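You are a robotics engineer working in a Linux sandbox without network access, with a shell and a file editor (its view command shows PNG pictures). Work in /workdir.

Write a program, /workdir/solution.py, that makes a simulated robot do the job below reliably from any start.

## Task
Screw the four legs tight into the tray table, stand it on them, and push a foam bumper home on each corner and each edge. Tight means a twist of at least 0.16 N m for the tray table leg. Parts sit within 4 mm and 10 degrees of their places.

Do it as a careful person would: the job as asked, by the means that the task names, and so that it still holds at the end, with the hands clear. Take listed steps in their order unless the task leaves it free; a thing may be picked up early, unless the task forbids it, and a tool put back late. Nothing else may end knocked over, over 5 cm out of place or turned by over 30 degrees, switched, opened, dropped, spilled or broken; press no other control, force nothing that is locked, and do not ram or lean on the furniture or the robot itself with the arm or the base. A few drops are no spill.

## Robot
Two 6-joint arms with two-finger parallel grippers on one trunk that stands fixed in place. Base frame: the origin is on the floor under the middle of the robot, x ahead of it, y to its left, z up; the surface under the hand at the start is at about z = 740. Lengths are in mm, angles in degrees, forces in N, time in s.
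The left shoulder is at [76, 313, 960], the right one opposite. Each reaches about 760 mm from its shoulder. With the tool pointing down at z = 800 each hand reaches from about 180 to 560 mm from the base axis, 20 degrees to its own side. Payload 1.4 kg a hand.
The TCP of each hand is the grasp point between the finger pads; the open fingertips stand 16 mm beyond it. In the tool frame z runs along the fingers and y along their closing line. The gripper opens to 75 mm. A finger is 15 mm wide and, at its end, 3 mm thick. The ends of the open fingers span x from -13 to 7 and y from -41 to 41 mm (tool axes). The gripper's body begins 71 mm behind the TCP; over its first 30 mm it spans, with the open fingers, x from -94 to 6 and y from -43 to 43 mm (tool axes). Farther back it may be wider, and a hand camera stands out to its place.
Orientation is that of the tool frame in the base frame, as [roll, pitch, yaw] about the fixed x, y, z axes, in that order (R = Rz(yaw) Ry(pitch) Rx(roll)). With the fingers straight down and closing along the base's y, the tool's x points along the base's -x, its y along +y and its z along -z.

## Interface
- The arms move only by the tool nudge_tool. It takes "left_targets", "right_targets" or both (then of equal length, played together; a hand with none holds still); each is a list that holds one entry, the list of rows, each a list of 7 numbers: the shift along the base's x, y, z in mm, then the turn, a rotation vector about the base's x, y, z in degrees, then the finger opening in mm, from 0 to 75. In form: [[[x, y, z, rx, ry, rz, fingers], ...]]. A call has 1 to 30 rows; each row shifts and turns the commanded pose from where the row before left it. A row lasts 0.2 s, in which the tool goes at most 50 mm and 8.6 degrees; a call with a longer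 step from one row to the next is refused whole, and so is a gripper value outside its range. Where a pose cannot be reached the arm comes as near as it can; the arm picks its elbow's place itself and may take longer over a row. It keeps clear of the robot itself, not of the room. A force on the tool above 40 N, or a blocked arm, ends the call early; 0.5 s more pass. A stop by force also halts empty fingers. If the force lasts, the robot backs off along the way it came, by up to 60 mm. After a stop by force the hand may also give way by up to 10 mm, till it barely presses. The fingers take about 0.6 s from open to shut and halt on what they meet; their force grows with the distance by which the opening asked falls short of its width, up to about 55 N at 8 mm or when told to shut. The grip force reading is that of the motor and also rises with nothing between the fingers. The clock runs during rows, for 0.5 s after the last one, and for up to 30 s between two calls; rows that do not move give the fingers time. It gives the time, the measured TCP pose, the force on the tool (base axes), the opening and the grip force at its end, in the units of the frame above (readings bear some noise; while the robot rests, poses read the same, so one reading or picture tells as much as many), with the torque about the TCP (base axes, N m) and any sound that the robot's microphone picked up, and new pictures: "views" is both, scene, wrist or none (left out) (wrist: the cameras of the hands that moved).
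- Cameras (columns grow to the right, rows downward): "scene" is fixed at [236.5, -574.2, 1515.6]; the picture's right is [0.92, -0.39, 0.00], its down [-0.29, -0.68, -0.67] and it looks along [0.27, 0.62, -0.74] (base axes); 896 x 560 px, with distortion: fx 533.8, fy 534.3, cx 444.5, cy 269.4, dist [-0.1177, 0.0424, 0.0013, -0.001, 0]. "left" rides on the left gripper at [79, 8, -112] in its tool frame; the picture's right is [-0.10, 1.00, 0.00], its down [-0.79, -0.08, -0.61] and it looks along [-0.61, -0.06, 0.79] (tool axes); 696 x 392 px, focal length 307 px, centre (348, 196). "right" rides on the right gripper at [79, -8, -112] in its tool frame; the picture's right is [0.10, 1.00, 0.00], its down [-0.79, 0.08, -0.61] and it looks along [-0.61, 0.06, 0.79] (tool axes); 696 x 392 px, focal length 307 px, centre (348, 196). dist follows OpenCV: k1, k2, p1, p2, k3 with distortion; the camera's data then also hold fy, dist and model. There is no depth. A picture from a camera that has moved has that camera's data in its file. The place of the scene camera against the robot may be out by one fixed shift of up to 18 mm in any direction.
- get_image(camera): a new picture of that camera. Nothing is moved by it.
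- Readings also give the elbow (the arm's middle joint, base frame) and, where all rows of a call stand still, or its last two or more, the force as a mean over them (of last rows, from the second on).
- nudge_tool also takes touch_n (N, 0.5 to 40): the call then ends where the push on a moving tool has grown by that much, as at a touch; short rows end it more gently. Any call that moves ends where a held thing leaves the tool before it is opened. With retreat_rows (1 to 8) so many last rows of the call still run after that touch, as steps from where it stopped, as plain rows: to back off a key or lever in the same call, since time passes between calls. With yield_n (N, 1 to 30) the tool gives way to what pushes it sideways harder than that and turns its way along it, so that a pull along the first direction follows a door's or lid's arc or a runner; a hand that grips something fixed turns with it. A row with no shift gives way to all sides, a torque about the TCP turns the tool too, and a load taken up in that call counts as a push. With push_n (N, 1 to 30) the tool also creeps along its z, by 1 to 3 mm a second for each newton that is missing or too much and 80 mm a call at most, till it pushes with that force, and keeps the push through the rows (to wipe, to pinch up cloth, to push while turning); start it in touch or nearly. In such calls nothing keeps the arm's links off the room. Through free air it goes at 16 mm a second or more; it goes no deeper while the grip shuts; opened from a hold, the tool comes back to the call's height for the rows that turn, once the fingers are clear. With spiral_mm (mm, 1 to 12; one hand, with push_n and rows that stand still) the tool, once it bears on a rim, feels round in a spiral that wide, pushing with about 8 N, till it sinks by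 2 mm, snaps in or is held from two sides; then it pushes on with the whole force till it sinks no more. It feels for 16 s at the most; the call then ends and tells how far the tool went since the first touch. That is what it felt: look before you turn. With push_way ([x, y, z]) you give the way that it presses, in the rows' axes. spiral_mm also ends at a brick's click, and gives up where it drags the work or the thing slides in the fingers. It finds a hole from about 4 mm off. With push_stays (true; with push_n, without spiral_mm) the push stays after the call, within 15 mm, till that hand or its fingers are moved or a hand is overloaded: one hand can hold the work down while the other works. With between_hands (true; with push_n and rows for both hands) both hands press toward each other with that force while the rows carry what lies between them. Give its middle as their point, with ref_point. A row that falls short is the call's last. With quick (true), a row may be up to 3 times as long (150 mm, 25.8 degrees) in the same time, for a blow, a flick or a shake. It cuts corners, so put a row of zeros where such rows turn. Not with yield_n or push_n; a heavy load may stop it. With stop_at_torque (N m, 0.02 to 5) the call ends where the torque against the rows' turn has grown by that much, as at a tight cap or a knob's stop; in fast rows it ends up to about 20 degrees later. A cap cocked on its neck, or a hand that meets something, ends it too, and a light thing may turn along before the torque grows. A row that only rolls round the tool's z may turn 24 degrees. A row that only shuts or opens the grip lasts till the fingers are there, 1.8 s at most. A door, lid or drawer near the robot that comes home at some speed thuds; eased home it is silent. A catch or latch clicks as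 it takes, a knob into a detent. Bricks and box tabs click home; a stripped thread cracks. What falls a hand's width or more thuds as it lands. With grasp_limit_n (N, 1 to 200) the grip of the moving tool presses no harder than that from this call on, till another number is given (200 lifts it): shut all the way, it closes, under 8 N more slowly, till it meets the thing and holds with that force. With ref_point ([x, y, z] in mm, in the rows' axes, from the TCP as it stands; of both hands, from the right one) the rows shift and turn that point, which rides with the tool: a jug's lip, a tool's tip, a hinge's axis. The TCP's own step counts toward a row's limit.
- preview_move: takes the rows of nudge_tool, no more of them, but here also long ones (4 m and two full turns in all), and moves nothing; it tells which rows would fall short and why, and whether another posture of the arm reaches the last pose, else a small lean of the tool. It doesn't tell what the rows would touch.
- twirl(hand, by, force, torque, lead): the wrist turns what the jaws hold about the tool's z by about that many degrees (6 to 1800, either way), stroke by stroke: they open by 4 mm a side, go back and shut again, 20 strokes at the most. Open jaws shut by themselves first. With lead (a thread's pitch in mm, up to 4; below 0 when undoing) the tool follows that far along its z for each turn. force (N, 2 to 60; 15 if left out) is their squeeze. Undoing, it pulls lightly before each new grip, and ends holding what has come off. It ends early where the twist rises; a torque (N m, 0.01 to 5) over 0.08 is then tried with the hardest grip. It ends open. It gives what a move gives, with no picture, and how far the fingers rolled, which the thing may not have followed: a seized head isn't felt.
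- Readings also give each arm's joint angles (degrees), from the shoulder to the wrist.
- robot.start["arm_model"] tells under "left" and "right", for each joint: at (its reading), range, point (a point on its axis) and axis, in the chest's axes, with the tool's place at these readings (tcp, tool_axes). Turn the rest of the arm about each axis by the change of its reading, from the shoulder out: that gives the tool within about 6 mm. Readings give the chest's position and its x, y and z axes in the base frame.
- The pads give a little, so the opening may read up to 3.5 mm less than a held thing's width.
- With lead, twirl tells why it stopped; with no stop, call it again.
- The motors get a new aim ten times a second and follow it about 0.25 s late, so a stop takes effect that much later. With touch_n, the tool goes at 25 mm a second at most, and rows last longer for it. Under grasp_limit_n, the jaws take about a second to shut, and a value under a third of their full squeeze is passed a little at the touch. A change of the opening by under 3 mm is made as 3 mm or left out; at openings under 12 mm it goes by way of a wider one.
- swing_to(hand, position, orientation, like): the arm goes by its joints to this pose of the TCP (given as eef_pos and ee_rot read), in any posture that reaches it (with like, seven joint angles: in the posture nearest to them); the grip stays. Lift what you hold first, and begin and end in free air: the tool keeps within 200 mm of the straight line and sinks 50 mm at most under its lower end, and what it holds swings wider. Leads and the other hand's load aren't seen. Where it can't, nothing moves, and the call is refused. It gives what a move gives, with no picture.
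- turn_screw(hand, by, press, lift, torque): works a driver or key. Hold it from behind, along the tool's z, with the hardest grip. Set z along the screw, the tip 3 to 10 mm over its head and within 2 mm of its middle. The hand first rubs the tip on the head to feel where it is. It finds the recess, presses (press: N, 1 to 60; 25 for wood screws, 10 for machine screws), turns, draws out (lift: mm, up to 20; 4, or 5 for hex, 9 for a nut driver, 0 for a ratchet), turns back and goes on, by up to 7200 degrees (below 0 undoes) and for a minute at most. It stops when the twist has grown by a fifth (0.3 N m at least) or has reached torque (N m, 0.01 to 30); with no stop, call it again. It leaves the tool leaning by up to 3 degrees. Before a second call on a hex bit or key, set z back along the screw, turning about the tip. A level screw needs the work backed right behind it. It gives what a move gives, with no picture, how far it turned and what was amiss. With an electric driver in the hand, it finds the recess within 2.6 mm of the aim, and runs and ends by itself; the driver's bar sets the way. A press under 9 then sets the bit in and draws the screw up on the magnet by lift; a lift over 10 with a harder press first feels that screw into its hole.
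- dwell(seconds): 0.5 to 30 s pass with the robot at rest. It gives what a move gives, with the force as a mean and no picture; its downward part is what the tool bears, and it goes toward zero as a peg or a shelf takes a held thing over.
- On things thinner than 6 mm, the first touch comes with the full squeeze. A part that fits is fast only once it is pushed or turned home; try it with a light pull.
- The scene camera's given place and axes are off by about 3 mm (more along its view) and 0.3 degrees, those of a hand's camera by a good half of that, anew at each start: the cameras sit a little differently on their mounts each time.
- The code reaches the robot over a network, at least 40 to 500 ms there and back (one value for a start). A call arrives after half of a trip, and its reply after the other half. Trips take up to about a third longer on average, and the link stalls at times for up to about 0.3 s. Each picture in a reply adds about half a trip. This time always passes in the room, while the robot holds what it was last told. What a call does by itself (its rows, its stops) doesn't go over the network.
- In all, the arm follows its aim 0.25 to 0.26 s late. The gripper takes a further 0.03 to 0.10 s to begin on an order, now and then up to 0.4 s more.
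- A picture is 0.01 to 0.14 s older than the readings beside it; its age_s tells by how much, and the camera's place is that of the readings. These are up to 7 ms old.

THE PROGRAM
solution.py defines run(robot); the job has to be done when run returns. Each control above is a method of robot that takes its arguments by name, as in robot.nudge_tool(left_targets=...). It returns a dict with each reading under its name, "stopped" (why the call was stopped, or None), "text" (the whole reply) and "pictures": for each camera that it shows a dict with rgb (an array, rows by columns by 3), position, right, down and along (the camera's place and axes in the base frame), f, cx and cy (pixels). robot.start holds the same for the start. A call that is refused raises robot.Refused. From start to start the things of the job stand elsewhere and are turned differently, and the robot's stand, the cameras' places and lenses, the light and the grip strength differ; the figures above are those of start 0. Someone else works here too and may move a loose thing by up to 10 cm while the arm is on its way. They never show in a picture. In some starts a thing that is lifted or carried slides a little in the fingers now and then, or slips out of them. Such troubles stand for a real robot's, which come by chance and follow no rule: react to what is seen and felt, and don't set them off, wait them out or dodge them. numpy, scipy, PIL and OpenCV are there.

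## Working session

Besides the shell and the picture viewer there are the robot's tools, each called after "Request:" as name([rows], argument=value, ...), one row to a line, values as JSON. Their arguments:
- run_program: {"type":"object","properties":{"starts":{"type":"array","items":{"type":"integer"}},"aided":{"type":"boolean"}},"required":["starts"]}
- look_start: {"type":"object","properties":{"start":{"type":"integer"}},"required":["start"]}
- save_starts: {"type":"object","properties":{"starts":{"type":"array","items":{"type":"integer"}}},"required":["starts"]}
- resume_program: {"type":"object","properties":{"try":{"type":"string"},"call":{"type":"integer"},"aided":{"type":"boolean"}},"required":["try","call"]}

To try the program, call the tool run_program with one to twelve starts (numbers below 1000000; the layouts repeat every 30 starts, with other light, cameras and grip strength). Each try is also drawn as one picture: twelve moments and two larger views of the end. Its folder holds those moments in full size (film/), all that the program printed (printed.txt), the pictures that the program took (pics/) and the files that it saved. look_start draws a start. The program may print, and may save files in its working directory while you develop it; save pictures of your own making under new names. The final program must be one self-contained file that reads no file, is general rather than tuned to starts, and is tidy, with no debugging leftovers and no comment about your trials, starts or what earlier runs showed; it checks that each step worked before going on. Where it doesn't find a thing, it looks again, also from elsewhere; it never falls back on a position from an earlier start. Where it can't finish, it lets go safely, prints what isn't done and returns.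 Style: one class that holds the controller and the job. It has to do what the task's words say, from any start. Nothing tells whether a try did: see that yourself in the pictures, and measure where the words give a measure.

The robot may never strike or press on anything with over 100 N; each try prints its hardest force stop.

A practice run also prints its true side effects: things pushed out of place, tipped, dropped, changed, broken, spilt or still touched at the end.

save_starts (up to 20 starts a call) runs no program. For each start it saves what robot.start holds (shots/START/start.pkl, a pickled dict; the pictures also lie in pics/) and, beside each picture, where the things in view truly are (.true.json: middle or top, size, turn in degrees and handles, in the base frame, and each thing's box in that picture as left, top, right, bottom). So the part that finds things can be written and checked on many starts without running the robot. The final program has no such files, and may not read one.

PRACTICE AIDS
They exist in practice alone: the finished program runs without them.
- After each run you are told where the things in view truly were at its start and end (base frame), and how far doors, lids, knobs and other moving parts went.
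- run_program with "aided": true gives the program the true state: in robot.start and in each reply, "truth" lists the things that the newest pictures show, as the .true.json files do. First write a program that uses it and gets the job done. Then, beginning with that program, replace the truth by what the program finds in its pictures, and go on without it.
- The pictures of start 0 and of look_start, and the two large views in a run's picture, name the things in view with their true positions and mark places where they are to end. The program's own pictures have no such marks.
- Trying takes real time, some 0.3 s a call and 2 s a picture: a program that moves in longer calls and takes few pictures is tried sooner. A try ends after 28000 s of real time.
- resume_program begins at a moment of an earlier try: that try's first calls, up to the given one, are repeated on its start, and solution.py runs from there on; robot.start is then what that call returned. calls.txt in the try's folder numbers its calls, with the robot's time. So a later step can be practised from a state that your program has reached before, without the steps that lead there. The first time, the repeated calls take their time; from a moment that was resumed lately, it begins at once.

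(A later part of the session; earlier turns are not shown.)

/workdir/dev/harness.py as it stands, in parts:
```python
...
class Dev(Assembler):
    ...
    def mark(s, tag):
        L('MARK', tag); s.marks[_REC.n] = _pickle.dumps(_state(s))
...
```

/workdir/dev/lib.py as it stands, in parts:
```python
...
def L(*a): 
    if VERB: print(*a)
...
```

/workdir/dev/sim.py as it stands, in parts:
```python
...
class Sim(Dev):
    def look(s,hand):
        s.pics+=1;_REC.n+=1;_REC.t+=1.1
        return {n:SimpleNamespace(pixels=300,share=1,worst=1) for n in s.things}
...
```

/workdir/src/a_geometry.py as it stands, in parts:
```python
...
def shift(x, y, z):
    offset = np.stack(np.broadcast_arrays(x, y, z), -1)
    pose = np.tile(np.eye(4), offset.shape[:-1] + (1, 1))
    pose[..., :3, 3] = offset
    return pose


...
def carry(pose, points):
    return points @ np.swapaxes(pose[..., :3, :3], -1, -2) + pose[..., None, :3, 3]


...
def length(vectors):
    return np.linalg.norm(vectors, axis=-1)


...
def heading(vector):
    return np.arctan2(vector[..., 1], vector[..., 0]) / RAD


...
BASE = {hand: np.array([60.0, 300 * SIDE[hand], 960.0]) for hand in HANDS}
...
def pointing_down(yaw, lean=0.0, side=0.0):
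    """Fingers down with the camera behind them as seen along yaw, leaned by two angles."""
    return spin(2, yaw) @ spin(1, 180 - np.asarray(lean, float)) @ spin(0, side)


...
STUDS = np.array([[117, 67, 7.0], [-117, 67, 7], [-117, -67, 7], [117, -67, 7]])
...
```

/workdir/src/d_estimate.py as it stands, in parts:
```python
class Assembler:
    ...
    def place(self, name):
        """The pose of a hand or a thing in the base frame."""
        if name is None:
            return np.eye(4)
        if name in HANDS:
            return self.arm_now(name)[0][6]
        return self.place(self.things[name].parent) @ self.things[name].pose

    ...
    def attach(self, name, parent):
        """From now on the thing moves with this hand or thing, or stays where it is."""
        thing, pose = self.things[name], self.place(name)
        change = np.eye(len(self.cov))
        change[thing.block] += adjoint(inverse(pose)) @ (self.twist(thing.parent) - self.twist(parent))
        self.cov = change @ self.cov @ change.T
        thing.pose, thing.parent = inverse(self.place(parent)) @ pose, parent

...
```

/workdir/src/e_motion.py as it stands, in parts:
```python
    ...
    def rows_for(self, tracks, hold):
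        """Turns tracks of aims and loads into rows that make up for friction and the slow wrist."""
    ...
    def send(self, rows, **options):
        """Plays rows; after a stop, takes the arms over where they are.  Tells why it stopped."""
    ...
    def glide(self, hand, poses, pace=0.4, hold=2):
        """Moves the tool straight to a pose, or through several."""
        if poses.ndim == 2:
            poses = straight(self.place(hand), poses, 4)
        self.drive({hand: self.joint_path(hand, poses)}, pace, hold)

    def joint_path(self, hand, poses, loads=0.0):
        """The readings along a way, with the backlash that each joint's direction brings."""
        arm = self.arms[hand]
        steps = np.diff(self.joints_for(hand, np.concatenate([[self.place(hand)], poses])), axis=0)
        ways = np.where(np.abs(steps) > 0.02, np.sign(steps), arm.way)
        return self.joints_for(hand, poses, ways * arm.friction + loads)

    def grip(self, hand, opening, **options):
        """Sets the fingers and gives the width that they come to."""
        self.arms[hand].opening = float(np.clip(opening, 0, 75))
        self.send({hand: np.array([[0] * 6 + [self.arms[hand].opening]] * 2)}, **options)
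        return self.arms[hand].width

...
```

```bash
cd /workdir; cat src/c_clearance.py; cat dev/harness.py; cat dev/m_p2.py; cat dev/m_p1.py; cat build.py; cat dev/sim.py
```

```text
# ------------------------------------------------------------------------------------ clearance

# Spheres as (x, z, radius) in a finger's plane, and as (x, y, z, radius) in the frames of the links.
FINGER_SPHERES = np.array([
    [-2, 14, 1.6], [6, 14, 1.6], [-8, 5, 2], [6, 5, 2], [-13, -3, 2.3], [5.5, -3, 2.3],
    [-19, -12, 2.8], [-7, -12, 2.8], [5, -12, 2.8], [-29, -28, 6], [-13, -28, 6], [2, -28, 6],
    [-42, -50, 11], [-22, -50, 11], [-3, -50, 11], [-64, -64, 11], [-84, -68, 11]])
LINK_SPHERES = {
    1: [[0, 0, z, 48] for z in (135, 200, 264)],
    2: [[-60, 0, z, 40] for z in (20, 75, 130, 185, 240)],
    3: [[0, 0, 37, 38], [-35, 0, 70, 34], [0, 0, 74, 38]],
    6: [[x, y, -86, 17] for x in (-79, -44, -9) for y in (-28, 0, 28)]
    + [[-44, 0, -122, 34], [15, 0, -125, 16], [48, 0, -125, 16], [88, 0, -125, 30]]}


def arm_spheres(frames, opening):
    """The spheres, as rows of place and radius, that cover an arm; the fingers' come first."""
    x, z, radius = FINGER_SPHERES.T
    groups = [(6, np.c_[x, side * (opening / 2 + radius), z, radius]) for side in (-1, 1)]
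    groups += [(link, np.array(spheres, float)) for link, spheres in LINK_SPHERES.items()]
    return np.concatenate([placed_spheres(frames[..., link, :, :], spheres)
                           for link, spheres in groups], -2)


def placed_spheres(pose, spheres):
    centres = carry(pose, spheres[:, :3])
    return np.concatenate([centres, np.broadcast_to(spheres[:, 3:], centres.shape[:-1] + (1,))], -1)


ROBOT_SOLIDS = [solid((-100, 174), (-440, 440), (780, 860))] + [
    solid((10, 110), (y - 50, y + 50), (860, 985), True) for y in (-300, 300)]


def gap_to(part, pose, spheres):
    """The distance of each sphere from a solid of a thing that has this pose."""
    local = np.abs(carry(inverse(pose @ part.frame), spheres[..., :3]))
    excess = local - part.half
    if part.is_round:
        excess = np.stack([length(local[..., :2]) - part.half[0], excess[..., 2]], -1)
    return length(np.maximum(excess, 0)) + np.minimum(excess.max(-1), 0) - spheres[..., 3]


def between(first, second):
    """The least distance between two sets of spheres."""
    offsets = first[..., :, None, :] - second[..., None, :, :] * [1, 1, 1, -1]
    return (length(offsets[..., :3]) - offsets[..., 3]).min((-1, -2))


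def subdivided(path, step):
    """A path of joint angles with no joint moving by more than step from point to point."""
    counts = np.ceil(np.abs(np.diff(path, axis=0)).max(1) / step + 1e-6).astype(int)
    return np.concatenate([path[:1]] + [np.linspace(a, b, count + 1)[1:]
                                        for a, b, count in zip(path, path[1:], counts)])


def straight(start, end, count):
    """Poses on the straight way from start, which is left out, to end."""
    twist = difference(end, start)
    return np.array([moved(start, twist * (i + 1) / count) for i in range(count)])


MIRROR = {"left": np.ones(6), "right": np.array([-1, 1, 1, 1, -1, -1.0])}
PARKED = np.array([35, -15, 100, 80, 0, 0.0])
SURVEY = np.array([[-30, 0, 90, 80, 0, 0], [-25, 27, 62, 80, -40, 100], [30, 15, 90, 80, 20, 60],
                   [15, 15, 90, 80, 40, -60], [-15, 30, 75, 80, -40, -100.0]])




# ---- development harness
import pickle as _pickle, time as _time, traceback as _tb, signal as _signal, base64 as _b64, zlib as _zlib
np.set_printoptions(precision=1, suppress=True, linewidth=200)
_LOG = open('log.txt', 'w')
def L(*a):
    print(f'[{_REC.n} {_REC.t:.0f}]', *a, file=_LOG, flush=True)
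class _Rec:
    def __init__(s, robot, n=0):
        s.r = robot; s.n = n; s.t = 0; s.Refused = robot.Refused; s.start = robot.start; s.calls = []; s.truth = None; s.t0 = _time.time()
    def __getattr__(s, name):
        def call(**k):
            if s.n > MAX_CALLS or _time.time() - s.t0 > MAX_WALL: raise SystemExit('too long')
            try: d = getattr(s.r, name)(**k)
            except s.Refused as e:
                L('REFUSED', name, e); raise
            s.n += 1; s.t = d.get('time', s.t)
            if d.get('pictures'): s.truth = d.get('truth')
            e = {a: b for a, b in d.items() if a != 'pictures'}; e['n'] = s.n; e['call'] = (name, k)
            e['pictures'] = {c: {a: b for a, b in p.items() if a != 'rgb'} for c, p in d.get('pictures', {}).items()}
            s.calls.append(e)
            if d.get('stopped'): L('STOPPED', d['stopped'])
            for line in d.get('text', '').split('\n'):
                if any(w in line.lower() for w in ('sound', 'heard', 'click', 'thud', 'crack')): L('SOUND', line)
            return d
        return call
def _state(a):
    return dict(cov=a.cov, arms={h: dict(vars(x)) for h, x in a.arms.items()}, things={n: dict(vars(x)) for n, x in a.things.items()},
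                extra={k: v for k, v in vars(a).items() if k not in ('cov', 'arms', 'things', 'robot', 'views', 'reply', 'trace', 'marks')})
def _load(a, st):
    a.cov = st['cov']; a.arms = {h: SimpleNamespace(**x) for h, x in st['arms'].items()}
    a.things = {n: SimpleNamespace(**x) for n, x in st['things'].items()}; vars(a).update(st['extra'])
def _short(n): return n[0] + n[1] + n[-1]
_NAMES = {'tray': 'tray table top', 'leg': 'tray table leg', 'corner bumper': 'corner bumper', 'long bumper': 'long edge bumper', 'short bumper': 'short edge bumper'}
def _centre(kind, M):
    return carry(M, np.array([{'tray': (0, 0, 8), 'leg': (0, 0, 0), 'corner bumper': (12.9, 12.9, 0)}.get(kind, (0, 4, 0))], float))[0]
class Dev(Assembler):
    def __init__(s, robot):
        super().__init__(robot); s.trace = []; s.marks = {}
    def errs(s, names=None):
        out = {}
        if not _REC.truth: return out
        for n in names or s.things:
            k = s.things[n].kind; T = [t for t in _REC.truth if t['name'] == _NAMES.get(k)]
            if T:
                B = [t for t in _REC.truth if 'board' in t['name']]; c = _centre(k, s.place(n))
                if B: b = s.place('board'); c = carry(inverse(b), c[None])[0] + [*B[0]['centre'][:2], 746]
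                t = min(T, key=lambda t: length(c - t['centre'])); out[_short(n)] = (c - t['centre'], t['yaw'], t['tilt'])
        return out
    def absorb(s, view):
        H = s.place(view.hand); sup = super().absorb(view); d = difference(s.place(view.hand), H)
        L('  look', view.hand, 'innov', round(length(d[:3]), 1), round(length(d[3:]), 2), ' '.join(f'{_short(n)}:{x.pixels:.0f}/{x.share:.2f}/{x.worst:.2f}' + '!' * s.things[n].lost for n, x in sup.items() if x.pixels > 30 and (x.worst < .6 or s.things[n].parent in HANDS)),
          *[f'{k}{e}' for k, e in s.errs([n for n in sup if s.things[n].parent in HANDS] or ['board']).items()])
        st = _state(s); st.pop('cov'); s.trace.append((_REC.n, view.hand, _pickle.dumps(st)))
        return sup
    def search(s, name, views, *a, **k):
        r = super().search(name, views, *a, **k)
        L('  search', name, r, *([s.place(name)[:3, 3], s.place(name)[:3, 2].round(1), heading(s.place(name)[:3, 0]).round(0)] if r else [])); return r
    def note(s, name, score, ev, sup):
        L('    cand', name, round(float(score), 2), round(ev), s.place(name)[:3, 3], s.place(name)[:3, 2], s.place(name)[:3, 1], ' '.join(f'{x.pixels:.0f}/{x.share:.2f}' for x in sup))
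    def settle(s, hand, *a, **k):
        n = _REC.n; r = super().settle(hand, *a, **k); L('  settle', hand, round(r, 2), 'calls', _REC.n - n); return r
    def grip(s, hand, opening, **k):
        r = super().grip(hand, opening, **k); L('  grip', hand, round(opening, 1), '->', r, s.reply[hand + '_finger_force']); return r
    def mark(s, tag):
        L('MARK', tag); s.marks[_REC.n] = _pickle.dumps(_state(s))
    def show(s, tag, hand):
        d = s.reply; arm = s.arms[hand]
        L(tag, hand, 'p', s.place(hand)[:3, 3], 'q', arm.joints, 'lag', arm.lag, 'F', d[hand + '_ft_force'], d[hand + '_ft_torque'], 'w', arm.width)
def _traced(name):
    def method(s, *a, **k):
        s.mark(name + ' ' + ' '.join(str(x) for x in a if isinstance(x, (str, int)))); t = _time.process_time()
        try: return getattr(Assembler, name)(s, *a, **k)
        except RuntimeError as e:
            L('FAILED', name, e); raise
    setattr(Dev, name, method)
MAX_CALLS, MAX_WALL, RESUME = 4000, 3600, None
def run(robot):
    global _REC
    def stop(*a): raise SystemExit('watchdog')
    try: _signal.signal(_signal.SIGVTALRM, stop); _signal.setitimer(_signal.ITIMER_VIRTUAL, 2400, 5)
    except Exception: pass
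    _REC = _Rec(robot, RESUME[0] if RESUME else 0)
    if RESUME:
        a = Dev.__new__(Dev); a.robot = _REC; a.views = []; a.trace = []; a.marks = {}; _load(a, _pickle.loads(_zlib.decompress(_b64.b64decode(RESUME[1]))))
    else: a = Dev(_REC)
    try: main(a)
    except BaseException:
        L(_tb.format_exc()); print(_tb.format_exc()[-700:])
    a.mark('end')
    _pickle.dump(dict(calls=_REC.calls, trace=a.trace, marks=a.marks, start={k: v for k, v in robot.start.items()}), open('trace.pkl', 'wb'))
    print('calls', _REC.n, 'time', _REC.t, 'cpu', round(_time.process_time()), 'wall', round(_time.time() - _REC.t0))
def main(a):
    h='left';name=a.arms[h].held;arm=a.arms[h]
    S=carry(a.place('tray'),STUDS); k=np.argmin(length(S-BASE[h]))
    def goal(height,roll=0):
        s=carry(a.place('tray'),STUDS)[k]; rel=inverse(a.place(name))@a.place(h)
        T=shift(*s+[0,0,65+height])@rel
        return shift(*s)@spin(2,heading(s-BASE[h])+roll-heading(-T[:3,0]))@shift(*-s)@T
    def tr(): return [(t['centre'],t['yaw'],t['tilt']) for t in a.reply.get('truth',[]) if 'leg' in t['name'] and t['centre'][2]>800 or 'top' in t['name']]
    rep=lambda t: L(t,'tip',carry(inverse(a.place('tray'))@a.place(name),np.array([[0,0,-65.]]))[0]-STUDS[k],'axis',a.place(name)[:2,2]*57.3,'F',a.reply[h+'_ft_force'],a.reply[h+'_ft_torque'],'lag',arm.lag,'q6',round(arm.joints[5]),tr())
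    a.glide(h,np.array([goal(20,r) for r in np.linspace(0,100,11)]),1); a.look(h); rep('rolled')
    a.glide(h,goal(14,100),0.2); rep('touch')
    r=a.robot.nudge_tool(left_targets=[[[0,0,0,0,0,0,0]]*3],push_n=8,spiral_mm=5,push_way=[0,0,-1]); L(r['text'][r['text'].find('elbow'):][-500:]); a.reply=r; a.read(r); rep('spiral'); a.take_over(h); a.look(h); rep('spiral'); a.mark('in')
    z=(carry(inverse(a.place('tray'))@a.place(name),np.array([[0,0,-65.]]))[0]-STUDS[k])[2]
    a.glide(h,goal(z-4,100),0.2); rep('pressed')
    for r0 in (100,50,0,-50):
        a.glide(h,np.array([goal(z-4,r) for r in np.linspace(r0,r0-50,11)]),.8); rep(r0-50)
    a.look(h); rep('end'); a.mark('stroke')
def main(a):
    a.survey(); a.mark('surveyed')
    name=[n for n in PARTS if n.startswith('leg') and a.place(n)[2,2]>.9][0]; h='left'
    L(a.inspect(name,hands=[h]))
    c=a.place(name)[:3,3]
    yaws=np.arange(-90,91,10.)+heading(c-BASE[h])
    G=shift(*c+[0,0,65-25])@pointing_down(yaws)
    cost=a.feasible(h,G[:,None]@shift(0,0,np.array([0,-45])),0*yaws,52,[name]); L(cost)
    grasp=inverse(a.place(name))@G[np.argmin(cost)]
    pose=a.reach(h,name,grasp,52,45); a.show('reached',h); L(difference(pose,a.place(h)))
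    a.settle(h,pose,0.6); a.clasp(h,name,32); a.show('clasp',h)
    a.lift(h,name,35); L('inhand',inverse(a.place(h))@a.place(name)); a.mark('lifted')
    S=carry(a.place('tray'),STUDS); k=np.argmin(length(S-BASE[h])); L('stud',S[k])
    def goal(height,roll=0):
        s=carry(a.place('tray'),STUDS)[k]; rel=inverse(a.place(name))@a.place(h)
        T=shift(*s+[0,0,65+height])@rel
        return shift(*s)@spin(2,heading(s-BASE[h])+roll-heading(-T[:3,0]))@shift(*-s)@T
    tip=lambda: carry(inverse(a.place(h))@a.place(name),np.array([[0,0,-65.]]))[0]
    rep=lambda t: L(t,'tip',carry(inverse(a.place('tray'))@a.place(name),np.array([[0,0,-65.]]))[0]-STUDS[k],'axis',a.place(name)[:2,2]*57.3,'F',a.reply[h+'_ft_force'],'lag',a.arms[h].lag,a.errs([name]))
    a.travel(h,a.joints_for(h,goal(28)),hold=2); a.look(h); rep('above')
    a.glide(h,goal(18)); a.look(h); rep('near')
    a.settle(h,goal(18),0.5,tip()); rep('settled'); a.mark('over')
    for z in (12,6,0):
        a.glide(h,goal(z),0.2); a.look(h); rep(z)
    a.mark('on')
    for i in range(2):
        r=a.robot.twirl(hand=h,by=360,force=15,lead=1.0); L(r['text'][:900]); a.reply=r; a.read(r); a.arms[h].opening=a.arms[h].width; a.take_over(h); a.show('twirled',h)
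        L([t for t in r.get('truth',[]) if 'leg' in t['name'] and t['centre'][2]>800])
"""build.py [final | MAIN [run call]]"""
import sys,glob,pickle,zlib,base64
src=''.join(open(f).read() for f in sorted(glob.glob('/workdir/src/[a-y]_*.py')))
if sys.argv[1]=='final': src+=open('/workdir/src/z_run.py').read()
else:
    src+=open('/workdir/dev/harness.py').read()+open(f'/workdir/dev/{sys.argv[1]}.py').read()
    if len(sys.argv)>2:
        n=int(sys.argv[3]);m=pickle.load(open(f'/workdir/runs/{sys.argv[2]}/trace.pkl','rb'))['marks'][n]
        src+=f'\nRESUME=({n},{base64.b64encode(zlib.compress(m))!r})\n'
compile(src,'solution.py','exec');open('/workdir/solution.py','w').write(src);print(len(src.split('\n')),'lines')
"""sim.py MAIN state...   (state: start number of /tmp/sv, or run:call) kinematic dry run without pictures"""
exec(open('/workdir/dev/lib.py').read())
VERB='-v' in sys.argv
import collections
class Fake:
    class Refused(Exception): pass
    def __init__(s,a): s.a=a
    def __getattr__(s,name):
        def call(**k):
            _REC.n+=1;_REC.t+=.6;d=collections.defaultdict(lambda:[0,0,0]);d['stopped']=None;d['text']=''
            if _REC.n>3000: raise SystemExit('too many calls')
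            for h in HANDS:
                arm=s.a.arms[h];d[h+'_joint angles']=to_readings(h,arm.aim);d[h+'_grip_width']=max(arm.opening,s.a.fake_width.get(h,0) if arm.opening<1 else 0)
                for r in k.get(h+'_targets',[[]])[0]: assert length(np.array(r[:3]))<=50 and length(np.array(r[3:6]))<=8.6,r
            _REC.t+=.2*max(len(k.get(h+'_targets',[[]])[0]) for h in HANDS)
            return d
        return call
class Sim(Dev):
    def look(s,hand):
        s.pics+=1;_REC.n+=1;_REC.t+=1.1
        return {n:SimpleNamespace(pixels=300,share=1,worst=1) for n in s.things}
    def survey(s): pass
    def clasp(s,hand,name,width,*a,**k):
        s.fake_width[hand]=width-1;return super().clasp(hand,name,width,*a,**k)
    def learn_friction(s,*a): pass
def sim_state(x):
    a=Sim.__new__(Sim);a.views=[];a.trace=[];a.marks={}
    if ':' in x: r,n=x.split(':');_load(a,pickle.loads(run_of(r)['marks'][int(n)]))
    else: _load(a,pickle.load(open(f'/workdir/dev/sv/sv{x}.pkl','rb')))
    a.robot=Fake(a);a.pics=0;a.fake_width={h:x.width for h,x in a.arms.items() if x.held}
    for arm in a.arms.values(): arm.size=(392,696);arm.focal=307;arm.centre=np.array([347.5,195.5])
    return a
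_REC=SimpleNamespace(n=0,t=0,truth=None)
if os.path.exists('/workdir/dev/simx.py'): exec(open('/workdir/dev/simx.py').read())
if __name__=='__main__' and sys.argv[0].endswith('sim.py'):
    exec(open(f'/workdir/dev/{sys.argv[1]}.py').read())
    for x in [x for x in sys.argv[2:] if x!='-v']:
        a=sim_state(x);_REC.n=_REC.t=0;t=time.time()
        try: main(a)
        except BaseException: print(_tb.format_exc()[-900:])
        print('==',x,'calls',_REC.n,'pics',a.pics,'t',round(_REC.t),'cpu',round(time.time()-t),flush=True)
```

```bash
cd /workdir; cat src/b_pictures.py; cat dev/lib.py; cat dev/ov.py
```

```text
# ------------------------------------------------------------------------------------- pictures

# What the right camera sees of its own gripper, shut and open; the left one sees the mirror image.
GRIPPER_OUTLINES = (
    ([[347, 154], [352, 154], [352, 180], [350, 300], [472, 305], [480, 320], [492, 348],
      [480, 392], [275, 392], [258, 320], [272, 266], [334, 187]],
     [[263, 147], [270, 149], [270, 176], [252, 293], [335, 299], [341, 310], [340, 338],
      [330, 392], [160, 388], [102, 310], [143, 251], [237, 179]]),
    ([[347, 154], [348, 180], [348, 340], [400, 381], [435, 298], [427, 273], [365, 189], [352, 154]],
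     [[427, 161], [422, 180], [423, 340], [496, 383], [566, 305], [548, 280], [458, 198], [432, 161]]),
    ([[182, 329], [484, 344], [499, 392], [165, 392], [167, 367]],) * 2)


# For the colour that is expected (rows) and the colour that is seen (columns): whether an outline
# can be told between them, and how much it speaks for a thing being there.
BORDERS = np.array([[0, 0, 0, 0, 0, 0, 0],
                    [1, 0, 0, 0, 0, 0, 0],
                    [1, 1, 0, 1, 1, 1, 0],
                    [1, 1, 1, 0, 1, 1, 0],
                    [1, 1, 1, 1, 0, 1, 0],
                    [1, 1, 1, 1, 1, 0, 0]], bool)
WORTH = np.array([[0, 0, 0, 0, 0, 0, 0],
                  [-1.5, 1, 0.3, 0.3, 0.3, 0, 0],
                  [-1.5, -1.5, 1, -1.5, -0.3, -0.3, 0],
                  [-1.5, -1.5, 0, 1, 0.3, 0, 0],
                  [-1.5, -1.5, -0.3, -0.6, 1, -0.2, 0],
                  [-1.5, -1.5, -0.3, -1.5, -0.2, 1, 0]])


def chroma(rgb):
    """The logarithms of red and of blue over green, and the brightness."""
    smooth = cv2.GaussianBlur(rgb.astype(np.float32), (0, 0), 1.0) + 4
    return np.log(smooth[..., ::2] / smooth[..., 1:2]), smooth[..., 1]


def board_colour(rgb):
    """The chroma and brightness of the work board: the bluest of the large areas in view."""
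    tint, green = chroma(rgb)
    counts = np.histogram2d(*tint[green > 30].T, bins=120, range=((-0.6, 0.6),) * 2)[0]
    counts = ndimage.gaussian_filter(counts, 1.2)
    tops = (counts == ndimage.maximum_filter(counts, 5)) & (counts > 0.05 * counts.max())
    peaks = np.argwhere(tops) * 0.01 - 0.595
    peak = peaks[np.argmax(2 * peaks[:, 1] - peaks[:, 0])]
    return peak, np.median(green[length(tint - peak) < 0.04])


def classify(rgb, reference):
    tint, green = chroma(rgb)
    red, blue = np.moveaxis(tint - reference[0], -1, 0)
    colours = np.full(red.shape, PLAIN, np.uint8)
    colours[(green < 0.9 * reference[1]) & (blue > -0.2)] = DARK
    colours[(blue - red > -0.1) & (red < 0.05) & (red > -0.12)] = BLUE
    colours[(red < -0.15) & (blue < -0.08)] = FOAM
    wooden = (red - blue > 0.62) & (red > 0.18)
    colours[wooden] = WOOD
    colours[wooden & (red > 0.357) & (red > 0.15 - 0.33 * blue)] = LEG_WOOD
    return colours


def gripper_mask(hand, width, size):
    mask = np.zeros(size, np.uint8)
    for shut, wide in GRIPPER_OUTLINES:
        outline = np.array(shut) + np.subtract(wide, shut) * width / 75
        if hand == "left":
            outline[:, 0] = size[1] - 1 - outline[:, 0]
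        cv2.fillPoly(mask, [outline.round().astype(np.int32)], 1)
    return cv2.dilate(mask, np.ones((13, 13), np.uint8)) > 0


def project(view, camera, points):
    local = carry(inverse(camera), points)
    return view.focal * local[..., :2] / np.maximum(local[..., 2:], 1) + view.centre


def rays(view, camera, pixels):
    return np.c_[(pixels - view.centre) / view.focal, np.ones(len(pixels))] @ camera[:3, :3].T


def sample(image, pixels, smooth=True, border=0):
    """The image's values at any array of pixel positions."""
    flat = np.clip(pixels, -9, 9999).reshape(-1, 2).astype(np.float32)
    padded = np.concatenate([flat, np.zeros((-len(flat) % 1024 + 1024, 2), np.float32)])
    values = cv2.remap(image, padded.reshape(-1, 1024, 2), None,
                       cv2.INTER_LINEAR if smooth else cv2.INTER_NEAREST, borderValue=border)
    return values.reshape(len(padded), -1)[:len(flat)].reshape(pixels.shape[:-1] + image.shape[2:])


def colours_at(view, pixels):
    return sample(view.colours, pixels, smooth=False, border=HIDDEN)


def find_edges(view, pixels, normals, colours, beyond, reach):
    """How far along each normal its colour really ends, and whether such an end was found."""
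    span = int(reach.max()) + 4
    steps = np.arange(-span, span + 1.0)
    seen = colours_at(view, pixels[:, None] + normals[:, None] * steps[:, None])
    any_wood = np.isin(colours, (WOOD, LEG_WOOD)) & ~np.isin(beyond, (WOOD, LEG_WOOD))
    seen = np.where(any_wood[:, None] & np.isin(seen, (WOOD, LEG_WOOD)), colours[:, None], seen)
    inside = (seen == colours[:, None]).astype(float)
    outside = BORDERS[colours[:, None], seen]
    end = len(steps) - 4
    score = sum(inside[:, 4 - k:end - k] + outside[:, 4 + k:end + k] for k in (1, 2, 3)) / 6
    away = np.abs(steps[4:-4]) / reach[:, None]
    score[away > 1] = 0
    best = np.argmax(score - 0.15 * away, 1)
    found = score[np.arange(len(best)), best] > 0.8
    distance = steps[4:-4][best]
    for _ in range(2):
        across = distance[:, None] + np.arange(-3, 3.1, 0.5)
        shades = sample(view.shades, pixels[:, None] + normals[:, None] * across[..., None])
        beyond = shades[:, -2:].mean(1, keepdims=True)
        contrast = shades[:, :2].mean(1, keepdims=True) - beyond
        share = ((shades - beyond) * contrast).sum(2) / ((contrast ** 2).sum(2) + 1e-6)
        distance = distance + np.clip(share, 0, 1)[:, 2:-2].sum(1) / 2 - 2.25
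    return distance + EDGE_BIAS[colours], found


def entry_depth(piece, origin, directions):
    """How far along each ray it enters a convex piece; infinite where it misses."""
    depth = np.full(len(directions), np.inf)
    near = length(np.cross(unit(directions), piece.middle - origin)) < piece.radius
    if near.any():
        slope = directions[near] @ piece.planes[:, :3].T + 1e-12
        meets = -(piece.planes[:, :3] @ origin + piece.planes[:, 3]) / slope
        enter = np.where(slope < 0, meets, 0).max(1)
        depth[near] = np.where(enter < np.where(slope > 0, meets, np.inf).min(1), enter, np.inf)
    return depth


def silhouette(view, camera, shape, pose):
    """The points of a thing's outline: local place, image normal, colour, length in pixels."""
    samples, eye = shape.samples, inverse(pose) @ camera
    sight = eye[:3, 3] - samples[:, 0]
    facing = np.einsum("nkj,nj->nk", samples[:, 2:4], sight) > 0
    keep = (facing[:, 0] != facing[:, 1]) & (sight @ eye[:3, 2] < -25)
    points, along, outward = samples[keep, 0], samples[keep, 1], samples[keep, 4]
    colours = shape.colours[keep]
    pixels = project(view, eye, points)
    tangent = (project(view, eye, points + 0.01 * along) - pixels) * 100
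    normals = unit(tangent[:, ::-1] * [1, -1])
    normals *= np.sign(((project(view, eye, points + 0.01 * outward) - pixels) * normals).sum(1))[:, None]
    keep = ((colours_at(view, pixels + 3 * normals) != HIDDEN)
            & (colours_at(view, pixels - 3 * normals) != HIDDEN))
    return points[keep], normals[keep], colours[keep], np.minimum(length(tangent[keep]), 8)


def agreement(normals, spans, matched):
    """An outline's length in pixels, its matched share, and that share in the worst direction."""
    angle = np.arange(8) * np.pi / 8
    weights = spans[:, None] * (normals @ [np.cos(angle), np.sin(angle)]) ** 2
    return SimpleNamespace(pixels=spans.sum(), share=spans @ matched / spans.sum(),
                           worst=((matched @ weights + 6) / (weights.sum(0) + 6)).min())


def seeds(views, kind, height):
    """Spots over the desk where the views show a kind's main colour."""
    if kind.spacing > 24:
        spots = np.stack(grid(np.arange(280, 1000, 20), np.arange(-300, 400, 20)), -1)
        return np.c_[spots, np.full(len(spots), height)]
    cells = [np.zeros((0, 2))]
    for view in views:
        solid_colour = ndimage.binary_erosion(view.colours == kind.colours[0], iterations=2)
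        pixels = np.argwhere(solid_colour[::3, ::3])[:, ::-1] * 3.0
        directions, origin = rays(view, view.camera, pixels), view.camera[:3, 3]
        directions = directions[directions[:, 2] < -0.1]
        spots = (origin + directions * (height - origin[2]) / directions[:, 2:])[:, :2]
        cells.append(np.round(spots[(np.abs(spots - [560, 50]) < [440, 720]).all(1)] / kind.spacing))
    spots = np.unique(np.concatenate(cells), axis=0) * kind.spacing
    return np.c_[spots, np.full(len(spots), height)]


def match(views, kind, poses, strictness=1.0, every=1):
    """For each pose, how much the views speak for a thing of this kind there, and how much shows."""
    points, expected = carry(poses, kind.probes[:len(kind.probes) // every]), kind.probe_colours
    table = np.where(WORTH < 0, WORTH * strictness, WORTH).astype(np.float32)
    worth = count = 0
    for view in views:
        local = carry(inverse(view.camera), points.reshape(-1, 3)).reshape(points.shape).astype(np.float32)
        pixels = view.focal * local[..., :2] / np.maximum(local[..., 2:], 1) + view.centre.astype(np.float32)
        seen = colours_at(view, pixels)
        seen[(sample(view.depths, pixels / 4 - 0.375, smooth=False) < local[..., 2] - 8)
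             | (local[..., 2] < 20)] = HIDDEN
        worth = worth + table[expected[:seen.shape[-1]], seen].mean(-1)
        count = count + (seen != HIDDEN).mean(-1)
    return worth, count


def distinct(poses, scores, count, apart, is_round):
    """The indices of the best poses, with those left out that lie near a better one."""
    marks = np.concatenate([poses[:, :3, 3], 40 * poses[:, :3, 2 if is_round else 1]], -1)
    chosen, scores = [], scores.copy()
    while len(chosen) < count and np.isfinite(scores.max()):
        chosen.append(np.argmax(scores))
        scores[np.abs(marks - marks[chosen[-1]]).max(1) < apart] = -np.inf
    return chosen


def best_matches(views, kind, starts, spread, random):
    """Refines the most promising of the starting poses; gives a few of them with their scores."""
    def merit(poses, strictness, every=1):
        worth, shown = match(views, kind, poses, strictness, every)
        return worth / (shown + (1.5 if kind.spacing < 20 else 20))

    poses, is_round = starts, kind is SHAPES["leg"]
    scores = np.concatenate([merit(part, 0.4, 2) for part in np.array_split(starts, len(starts) // 3000 + 1)])
    for share, keep, count, strictness in ((1, 60, 30, 0.5), (1, 30, 50, 0.8), (0.7, 16, 70, 1),
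                                           (0.5, 8, 90, 1), (0.3, 6, 90, 1), (0.15, 4, 90, 1)):
        tries = np.repeat(poses[distinct(poses, scores, keep, 1.5 * kind.spacing, is_round), None], count, 1)
        steps = random.normal(size=tries.shape[:2] + (6,)) * spread * share
        steps[:, 0] = 0
        turns = Rotation.from_rotvec(steps[..., 3:].reshape(-1, 3), degrees=True).as_matrix()
        tries[..., :3, :3] = turns.reshape(-1, count, 3, 3) @ tries[..., :3, :3]
        tries[..., :3, 3] += steps[..., :3]
        scores = merit(tries, strictness)
        poses, scores = tries[np.arange(len(tries)), scores.argmax(1)], scores.max(1)
    chosen = distinct(poses, scores, 3, kind.spacing, is_round)
    poses = poses[[i for i in chosen if scores[i] > 0.7 * scores.max()]]
    worth, shown = match(views, kind, poses)
    return poses, worth / (shown + 0.4)


def slot_contrast(views, pose, half):
    """How much darker the middle of an edge bumper's slot side is than its lips."""
    contrasts = []
    for view in views:
        x = np.linspace(-0.85, 0.85, 15) * half
        points = carry(pose, block(x, [FOAM_LIP - 2], (-11, 0, 11))).reshape(-1, 3, 3)
        pixels, sight = project(view, view.camera, points), view.camera[:3, 3] - points[:, 1]
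        hidden = sample(view.depths, (pixels - 1.5) / 4, smooth=False) < (
            (points - view.camera[:3, 3]) @ view.camera[:3, 2] - 12)
        seen = ((unit(sight) @ pose[:3, 1] > 0.45) & ~hidden[:, 1]
                & (colours_at(view, pixels) == FOAM)[:, 1:].any(1) & (colours_at(view, pixels) != HIDDEN).all(1))
        light = np.log(sample(view.light, pixels[seen]) + 4)
        contrasts += list(light[:, ::2].mean(1) - light[:, 1])
    return np.median(contrasts) if len(contrasts) > 5 else 0.25


def slot_turned_right(views, pose, half):
    """An edge bumper's outline hardly tells where its slot is, but the shadow in the slot does."""
    middle = shift(0, (FOAM_LIP - FOAM_BACK) / 2, 0)
    poses = pose @ middle @ spin(0, [0, 180, 90, 270]) @ inverse(middle)
    return max(poses, key=lambda turned: slot_contrast(views, turned, half) - 0.1 * abs(turned[2, 1]))


import sys,pickle,json,time,glob,os
os.chdir('/tmp')
src=''.join(open(f).read() for f in sorted(glob.glob('/workdir/src/[a-y]_*.py')))+open('/workdir/dev/harness.py').read()
exec(src)
os.chdir('/workdir')
def L(*a): 
    if VERB: print(*a)
VERB=False
def run_of(r): return pickle.load(open(f'/workdir/runs/{r}/trace.pkl','rb'))
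def with_pics(r,d):
    files=sorted(glob.glob(f'/workdir/runs/{r}/pics/*_*.png'))
    byhand={h:[f for f in files if f.endswith(h+'.png') and not os.path.basename(f).startswith('000')] for h in HANDS+('scene',)}
    for c in d['calls']:
        for h,p in c['pictures'].items():
            if byhand[h]: p['file']=byhand[h].pop(0)
    return d
def rgb_of(p): return cv2.imread(p['file'])[...,::-1].copy()
class Replay:
    class Refused(Exception): pass
    def __init__(s,r):
        s.d=with_pics(r,run_of(r));s.start=s.d['start'];s.i=0
    def __getattr__(s,name):
        def call(**k):
            c=dict(s.d['calls'][s.i]);s.i+=1
            assert c['call'][0]==name
            c['pictures']={h:dict(p,rgb=rgb_of(p)) for h,p in c['pictures'].items()}
            return c
        return call
def state_at(d,n,pick=None):
    a=Dev.__new__(Dev);a.views=[];a.trace=[];a.marks={};_load(a,pickle.loads(d['marks'][n]));return a
def all_truth(d,upto=10**9):
    T={}
    for c in [d['start']]+[c for c in d['calls'] if c['n']<=upto]:
        for t in c.get('truth') or []: T[t['name'],tuple(np.round(np.array(t['centre'])/8))]=t
    return list(T.values())
def compare(a,T):
    B=[t for t in T if 'board' in t['name']][0];b=a.place('board');Bt=shift(*B['centre'][:2],746)@spin(2,wrapped(B['yaw']+90,180));out=[]
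    for n in PARTS+['leaflet']:
        if n not in a.things or a.things[n].lost: out.append(f'{_short(n)}:MISSING');continue
        k=a.things[n].kind;M=Bt@inverse(b)@a.place(n);c=_centre(k,M)
        if k=='leaflet': c=M[:3,3]+[0,0,133]
        TT=[t for t in T if t['name']==_NAMES.get(k,'tray table leaflet')]
        if not TT: continue
        t=min(TT,key=lambda t:length(c-t['centre']));e=c-t['centre']
        if k=='leg':
            tilt=np.degrees(np.arccos(M[2,2]));ang=wrapped(heading(M[:3,2])-t['yaw']+90) if 10<t['tilt']<170 else 0
            out.append(f"{_short(n)}:{e[0]:.0f},{e[1]:.0f},{e[2]:.0f}/{tilt-t['tilt']:.0f}")
        elif k in('long bumper','short bumper'):
            if length(e)>2.5 or M[1,1]<.99: out.append(f"{_short(n)}:{e.round(0)} slot {M[:3,1].round(1)}")
        elif length(e)>(2.5 if k!='leaflet' else 12): out.append(f"{_short(n)}:{e.round(0)}")
    return ' '.join(out)+f" board {(b[:2,3]-Bt[:2,3]).round(0)}"
def overlay(a,view,rgb,sc=2):
    im=cv2.resize(np.clip(rgb[...,::-1]*1.2,0,255).astype(np.uint8),None,fx=sc,fy=sc,interpolation=cv2.INTER_CUBIC)
    cam=a.camera(view.hand)
    for name,(P,n,col,sp,by) in a.outlines(view,[k for k,t in a.things.items() if not t.lost]).items():
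        px=project(view,cam,carry(a.place(name),P));d,f=find_edges(view,px,n,col,by,np.full(len(P),2.6))
        for u,ok in zip(px,f&(np.abs(d)<1.6)): cv2.circle(im,(int((u[0]+.5)*sc),int((u[1]+.5)*sc)),1,(0,255,0) if ok else (0,0,255),-1)
    return im
"""ov.py RUN n1 n2 ... [s=scale] [c=x0,y0,x1,y1] [k=columns]"""
exec(open('/workdir/dev/lib.py').read())
r=sys.argv[1];d=with_pics(r,run_of(r));opt=dict(x.split('=') for x in sys.argv[2:] if '=' in x);ims=[];sc=int(opt.get('s',1))
for n in [int(x) for x in sys.argv[2:] if '=' not in x]:
    for m,h,st in d['trace']:
        if m!=n: continue
        st=pickle.loads(st);st['cov']=None;a=Dev.__new__(Dev);_load(a,st);p=[c for c in d['calls'] if c['n']==n][0]['pictures'][h];p['rgb']=rgb_of(p)
        im=overlay(a,a.view_of(h,p),p['rgb'],sc) if 'raw' not in opt else cv2.resize(p['rgb'][...,::-1],None,fx=sc,fy=sc,interpolation=cv2.INTER_CUBIC)
        if 'c' in opt: x0,y0,x1,y1=[int(v)*sc for v in opt['c'].split(',')];im=im[y0:y1,x0:x1].copy()
        cv2.putText(im,f'{n}{h[0]}',(5,20),0,.7,(255,255,255),2);ims.append(im)
k=int(opt.get('k',2));ims+=[0*ims[0]]*(-len(ims)%k)
cv2.imwrite('pics/o.png',np.vstack([np.hstack(ims[i:i+k]) for i in range(0,len(ims),k)]))
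```

```bash
cd /workdir; cat runs/011_start22/log.txt | cut -c1-420; ls runs/011_start22; cat runs/011_start22/printed.txt | tail -5
```

```text
[32 102]   look left innov 0.4 0.08 let:170/0.48/0.32 le4:255/0.97/0.95 le4(array([-1.1, -0.2,  1.6]), 91.0, 0)
[32 102] rolled tip [-2.5 -0.4 21.9] axis [-0.5 -0. ] F [1.3, -1.0, -0.2] [-0.05, 0.06, 0.02] lag [-0.2 -1.5  0.7 -0.6 -0.5 -0.1] q6 -93 [([360.0, 10.0, 760.0], -90.0, 0), ([294.0, 125.0, 845.0], 91.0, 0)]
[33 104] touch tip [ 0.4  0.3 12.3] axis [-0.1 -0. ] F [-0.3, 0.1, 0.0] [-0.01, 0.02, 0.0] lag [ 0.3  0.8  0.3 -0.2  0.6  0.4] q6 -93 [([360.0, 10.0, 760.0], -90.0, 0), ([293.0, 128.0, 835.0], 91.0, 1)]
[34 122] 9, 40.6, 95.7]
right_ft_force: [-1.2, -0.5, 0.4]
right_mean force: [-0.78, -0.51, -0.11]
right_ft_torque: [0.02, 0.03, 0.02]
right_grip_width: 0.0
right_finger_force: 41.1
right_joint angles: [15.5, 30.7, 0.0, 74.1, 79.6, 130.5, 100.3]
right_elbow: [209.0, -259.0, 1187.0]
left joints allow a turn about the tool's z of: [220.0, -20.0]
the left tool went since the first touch: [0.0, 0.9, -0.3]
chest position: [-0.0, 0.0, 960.2]
chest axes: [[1.0, 0.0, 0.0001], [0.0, 1.0, 0.0], [-0.0001, 0.0, 1.0]]
[34 122] spiral tip [ 0.3 -0.1  5.9] axis [0.1 1.3] F [-2.2, 2.0, 11.3] [0.39, 0.17, 0.06] lag [-0.6  0.7 -1.3  2.  -0.5 -0.3] q6 -92 [([361.0, 13.0, 760.0], -89.0, 0), ([293.0, 129.0, 830.0], 95.0, 0)]
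[36 124]   look left innov 0.4 0.05 let:120/0.41/0.28 le4:255/0.70/0.64 le4(array([-1.2, -0.9,  2.1]), 95.0, 0)
[36 124] spiral tip [-3.1  1.4  7.7] axis [0.2 1.1] F [-0.4, -0.9, 1.6] [0.23, 0.13, -0.08] lag [ 0.1  0.2  0.2 -0.4 -0.  -0. ] q6 -92 [([361.0, 13.0, 760.0], -89.0, 0), ([293.0, 129.0, 830.0], 95.0, 0)]
[36 124] MARK in
[37 126] pressed tip [-3.6  1.5  7.6] axis [0.1 1. ] F [-0.1, 1.3, 5.5] [0.17, 0.11, -0.11] lag [-0.4  1.4  0.6 -0.6 -1.4 -0.8] q6 -92 [([361.0, 13.0, 760.0], -89.0, 0), ([293.0, 129.0, 830.0], 95.0, 0)]
[38 130] 50 tip [-2.2  2.9  6.7] axis [0.8 0.5] F [-2.1, 1.6, 2.9] [0.03, -0.06, 0.06] lag [-0.5  1.3 -0.6 -0.2 -0.5  0.6] q6 -45 [([361.0, 13.0, 760.0], -89.0, 0), ([293.0, 129.0, 830.0], 46.0, 0)]
[39 134] 0 tip [0.3 1.6 6.5] axis [0.2 0. ] F [-2.1, 2.0, 2.8] [-0.28, -0.21, 0.05] lag [-0.5  1.6 -0.5 -0.5 -1.5  0.6] q6 -2 [([361.0, 13.0, 760.0], -89.0, 0), ([293.0, 129.0, 830.0], -4.0, 0)]
[40 138] -50 tip [ 1.9 -1.   6.8] axis [-0.1 -0.2] F [2.4, -1.3, 1.9] [-0.04, 0.29, 0.03] lag [-0.6 -1.   1.  -1.5 -1.2  0.4] q6 41 [([362.0, 13.0, 760.0], -90.0, 0), ([294.0, 129.0, 830.0], -54.0, 0)]
[41 142] -100 tip [ 1.8 -3.2  6.7] axis [-0.6 -0.2] F [1.5, 1.0, 3.6] [-0.12, 0.21, 0.02] lag [-0.7 -0.7  1.2 -1.7 -0.6  0.7] q6 87 [([362.0, 13.0, 760.0], -90.0, 0), ([294.0, 129.0, 829.0], -104.0, 0)]
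[42 143]   look left innov 0.6 0.21 le4:251/0.58/0.48 le4(array([1.2, 2.3, 2. ]), -104.0, 0)
[42 143] end tip [ 1.6 -2.6  6.6] axis [-0.5 -0.3] F [1.4, -0.9, 2.6] [-0.15, 0.24, 0.03] lag [-0.6 -0.8  1.2 -1.7 -0.5  0.8] q6 87 [([362.0, 13.0, 760.0], -90.0, 0), ([294.0, 129.0, 829.0], -104.0, 0)]
[42 143] MARK stroke
[42 143] MARK end
calls.txt
film
film.png
log.txt
pics
printed.txt
solution.py
trace.pkl
calls 42 time 142.6 cpu 2 wall 91
```

View /workdir/start0/pics/000_scene.png

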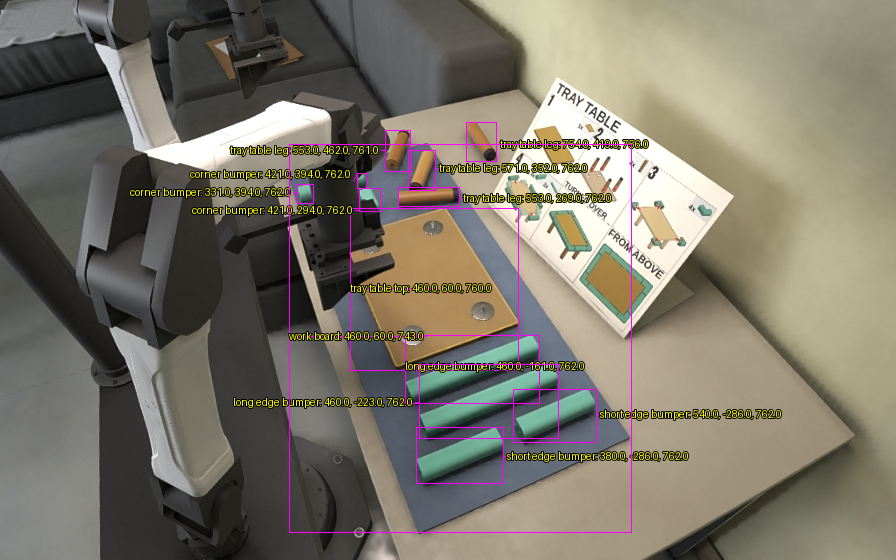

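```bash
cd /workdir; cat > dev/m_p3.py <<'EOF'
def main(a):
    h='left';name=a.arms[h].held;arm=a.arms[h]
    S=carry(a.place('tray'),STUDS); k=np.argmin(length(S-BASE[h]))
    def tr(): return [(t['centre'],t['yaw'],t['tilt']) for t in a.reply.get('truth',[]) if 'leg' in t['name'] and t['centre'][2]>800 or 'top' in t['name']]
    rep=lambda t: L(t,'p',a.place(h)[:3,3]-carry(a.place('tray'),STUDS)[k],'F',a.reply[h+'_ft_force'],np.array(a.reply[h+'_ft_torque'])*100,'lag',arm.lag,'q6',round(arm.joints[5]),tr())
    a.grip(h,44); rep('open'); arm.held=None; a.attach(name,'tray'); a.look(h)
    def goal(roll,dz=0):
        s=carry(a.place('tray'),STUDS)[k]
        return shift(*s+[0,0,130-22+dz])@pointing_down(heading(s-BASE[h])+np.asarray(roll))
    for i in range(14):
        a.glide(h,goal(np.linspace(-100,100,21),2),1.2); 
        if i%3==0: a.look(h)
        rep('back')
        a.grip(h,0,grasp_limit_n=20); rep('shut'); a.mark('shut')
        path=a.joint_path(h,goal(np.linspace(100,-100,27)[1:]))
        st=a.send(a.rows_for({h:np.c_[np.vstack([arm.joints,path]),np.zeros((27,6))]},1),stop_at_torque=0.3); rep('turned')
        a.grip(h,44); rep('open')
        if st: break
    a.look(h)
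EOF
python3 dev/sim.py m_p3 011_start22:42; python3 build.py m_p3 011_start22 42
```

```text
== 011_start22:42 calls 78 pics 7 t 241 cpu 0
1523 lines
```

Request:
resume_program(try="011_start22", call=42, aided=true)

```text
start 22: the program ran to its end; ended at 291 s after 43 calls; force stops 0; side effects: none; picture: runs/012_start22/film.png
truly, at the start (base frame, mm): tray table top middle [360.0, 10.0, 760.0], turned -90.0 degrees; tray table leg middle [498.0, 287.0, 761.0], turned 95.0 degrees; tray table leg middle [468.0, 377.0, 761.0], turned -96.0 degrees; tray table leg middle [446.0, 215.0, 811.0], turned 16.0 degrees; tray table leg middle [507.0, 191.0, 762.0], turned -177.0 degrees; corner bumper middle [321.0, 244.0, 762.0], turned 45.0 degrees; corner bumper middle [321.0, 344.0, 762.0], turned 45.0 degrees; corner bumper middle [231.0, 244.0, 762.0], turned 45.0 degrees; corner bumper middle [231.0, 344.0, 762.0], turned 45.0 degrees; long edge bumper middle [360.0, -211.0, 762.0], turned 0.0 degrees; short edge bumper middle [280.0, -336.0, 762.0], turned 0.0 degrees; long edge bumper middle [360.0, -273.0, 762.0], turned 0.0 degrees; short edge bumper middle [440.0, -336.0, 762.0], turned 0.0 degrees; work board middle [360.0, 10.0, 743.0], turned -90.0 degrees; tray table leaflet middle [710.0, 101.0, 873.0], turned -87.0 degrees
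truly, at the end (base frame, mm): tray table top middle [362.0, 14.0, 760.0], turned -90.0 degrees; tray table leg middle [498.0, 287.0, 761.0], turned 95.0 degrees; tray table leg middle [468.0, 377.0, 762.0], turned -97.0 degrees; tray table leg middle [294.0, 130.0, 825.0], turned 92.0 degrees; tray table leg middle [507.0, 191.0, 762.0], turned -177.0 degrees; corner bumper middle [321.0, 244.0, 762.0], turned 45.0 degrees; corner bumper middle [321.0, 344.0, 762.0], turned 45.0 degrees; corner bumper middle [231.0, 244.0, 762.0], turned 45.0 degrees; corner bumper middle [231.0, 344.0, 762.0], turned 45.0 degrees; long edge bumper middle [360.0, -211.0, 762.0], turned 0.0 degrees; short edge bumper middle [280.0, -336.0, 762.0], turned 0.0 degrees; long edge bumper middle [360.0, -273.0, 762.0], turned 0.0 degrees; short edge bumper middle [440.0, -336.0, 762.0], turned 0.0 degrees; work board middle [360.0, 10.0, 743.0], turned -90.0 degrees; tray table leaflet middle [710.0, 101.0, 873.0], turned -87.0 degrees
calls 85 time 290.8 cpu 2 wall 185
```

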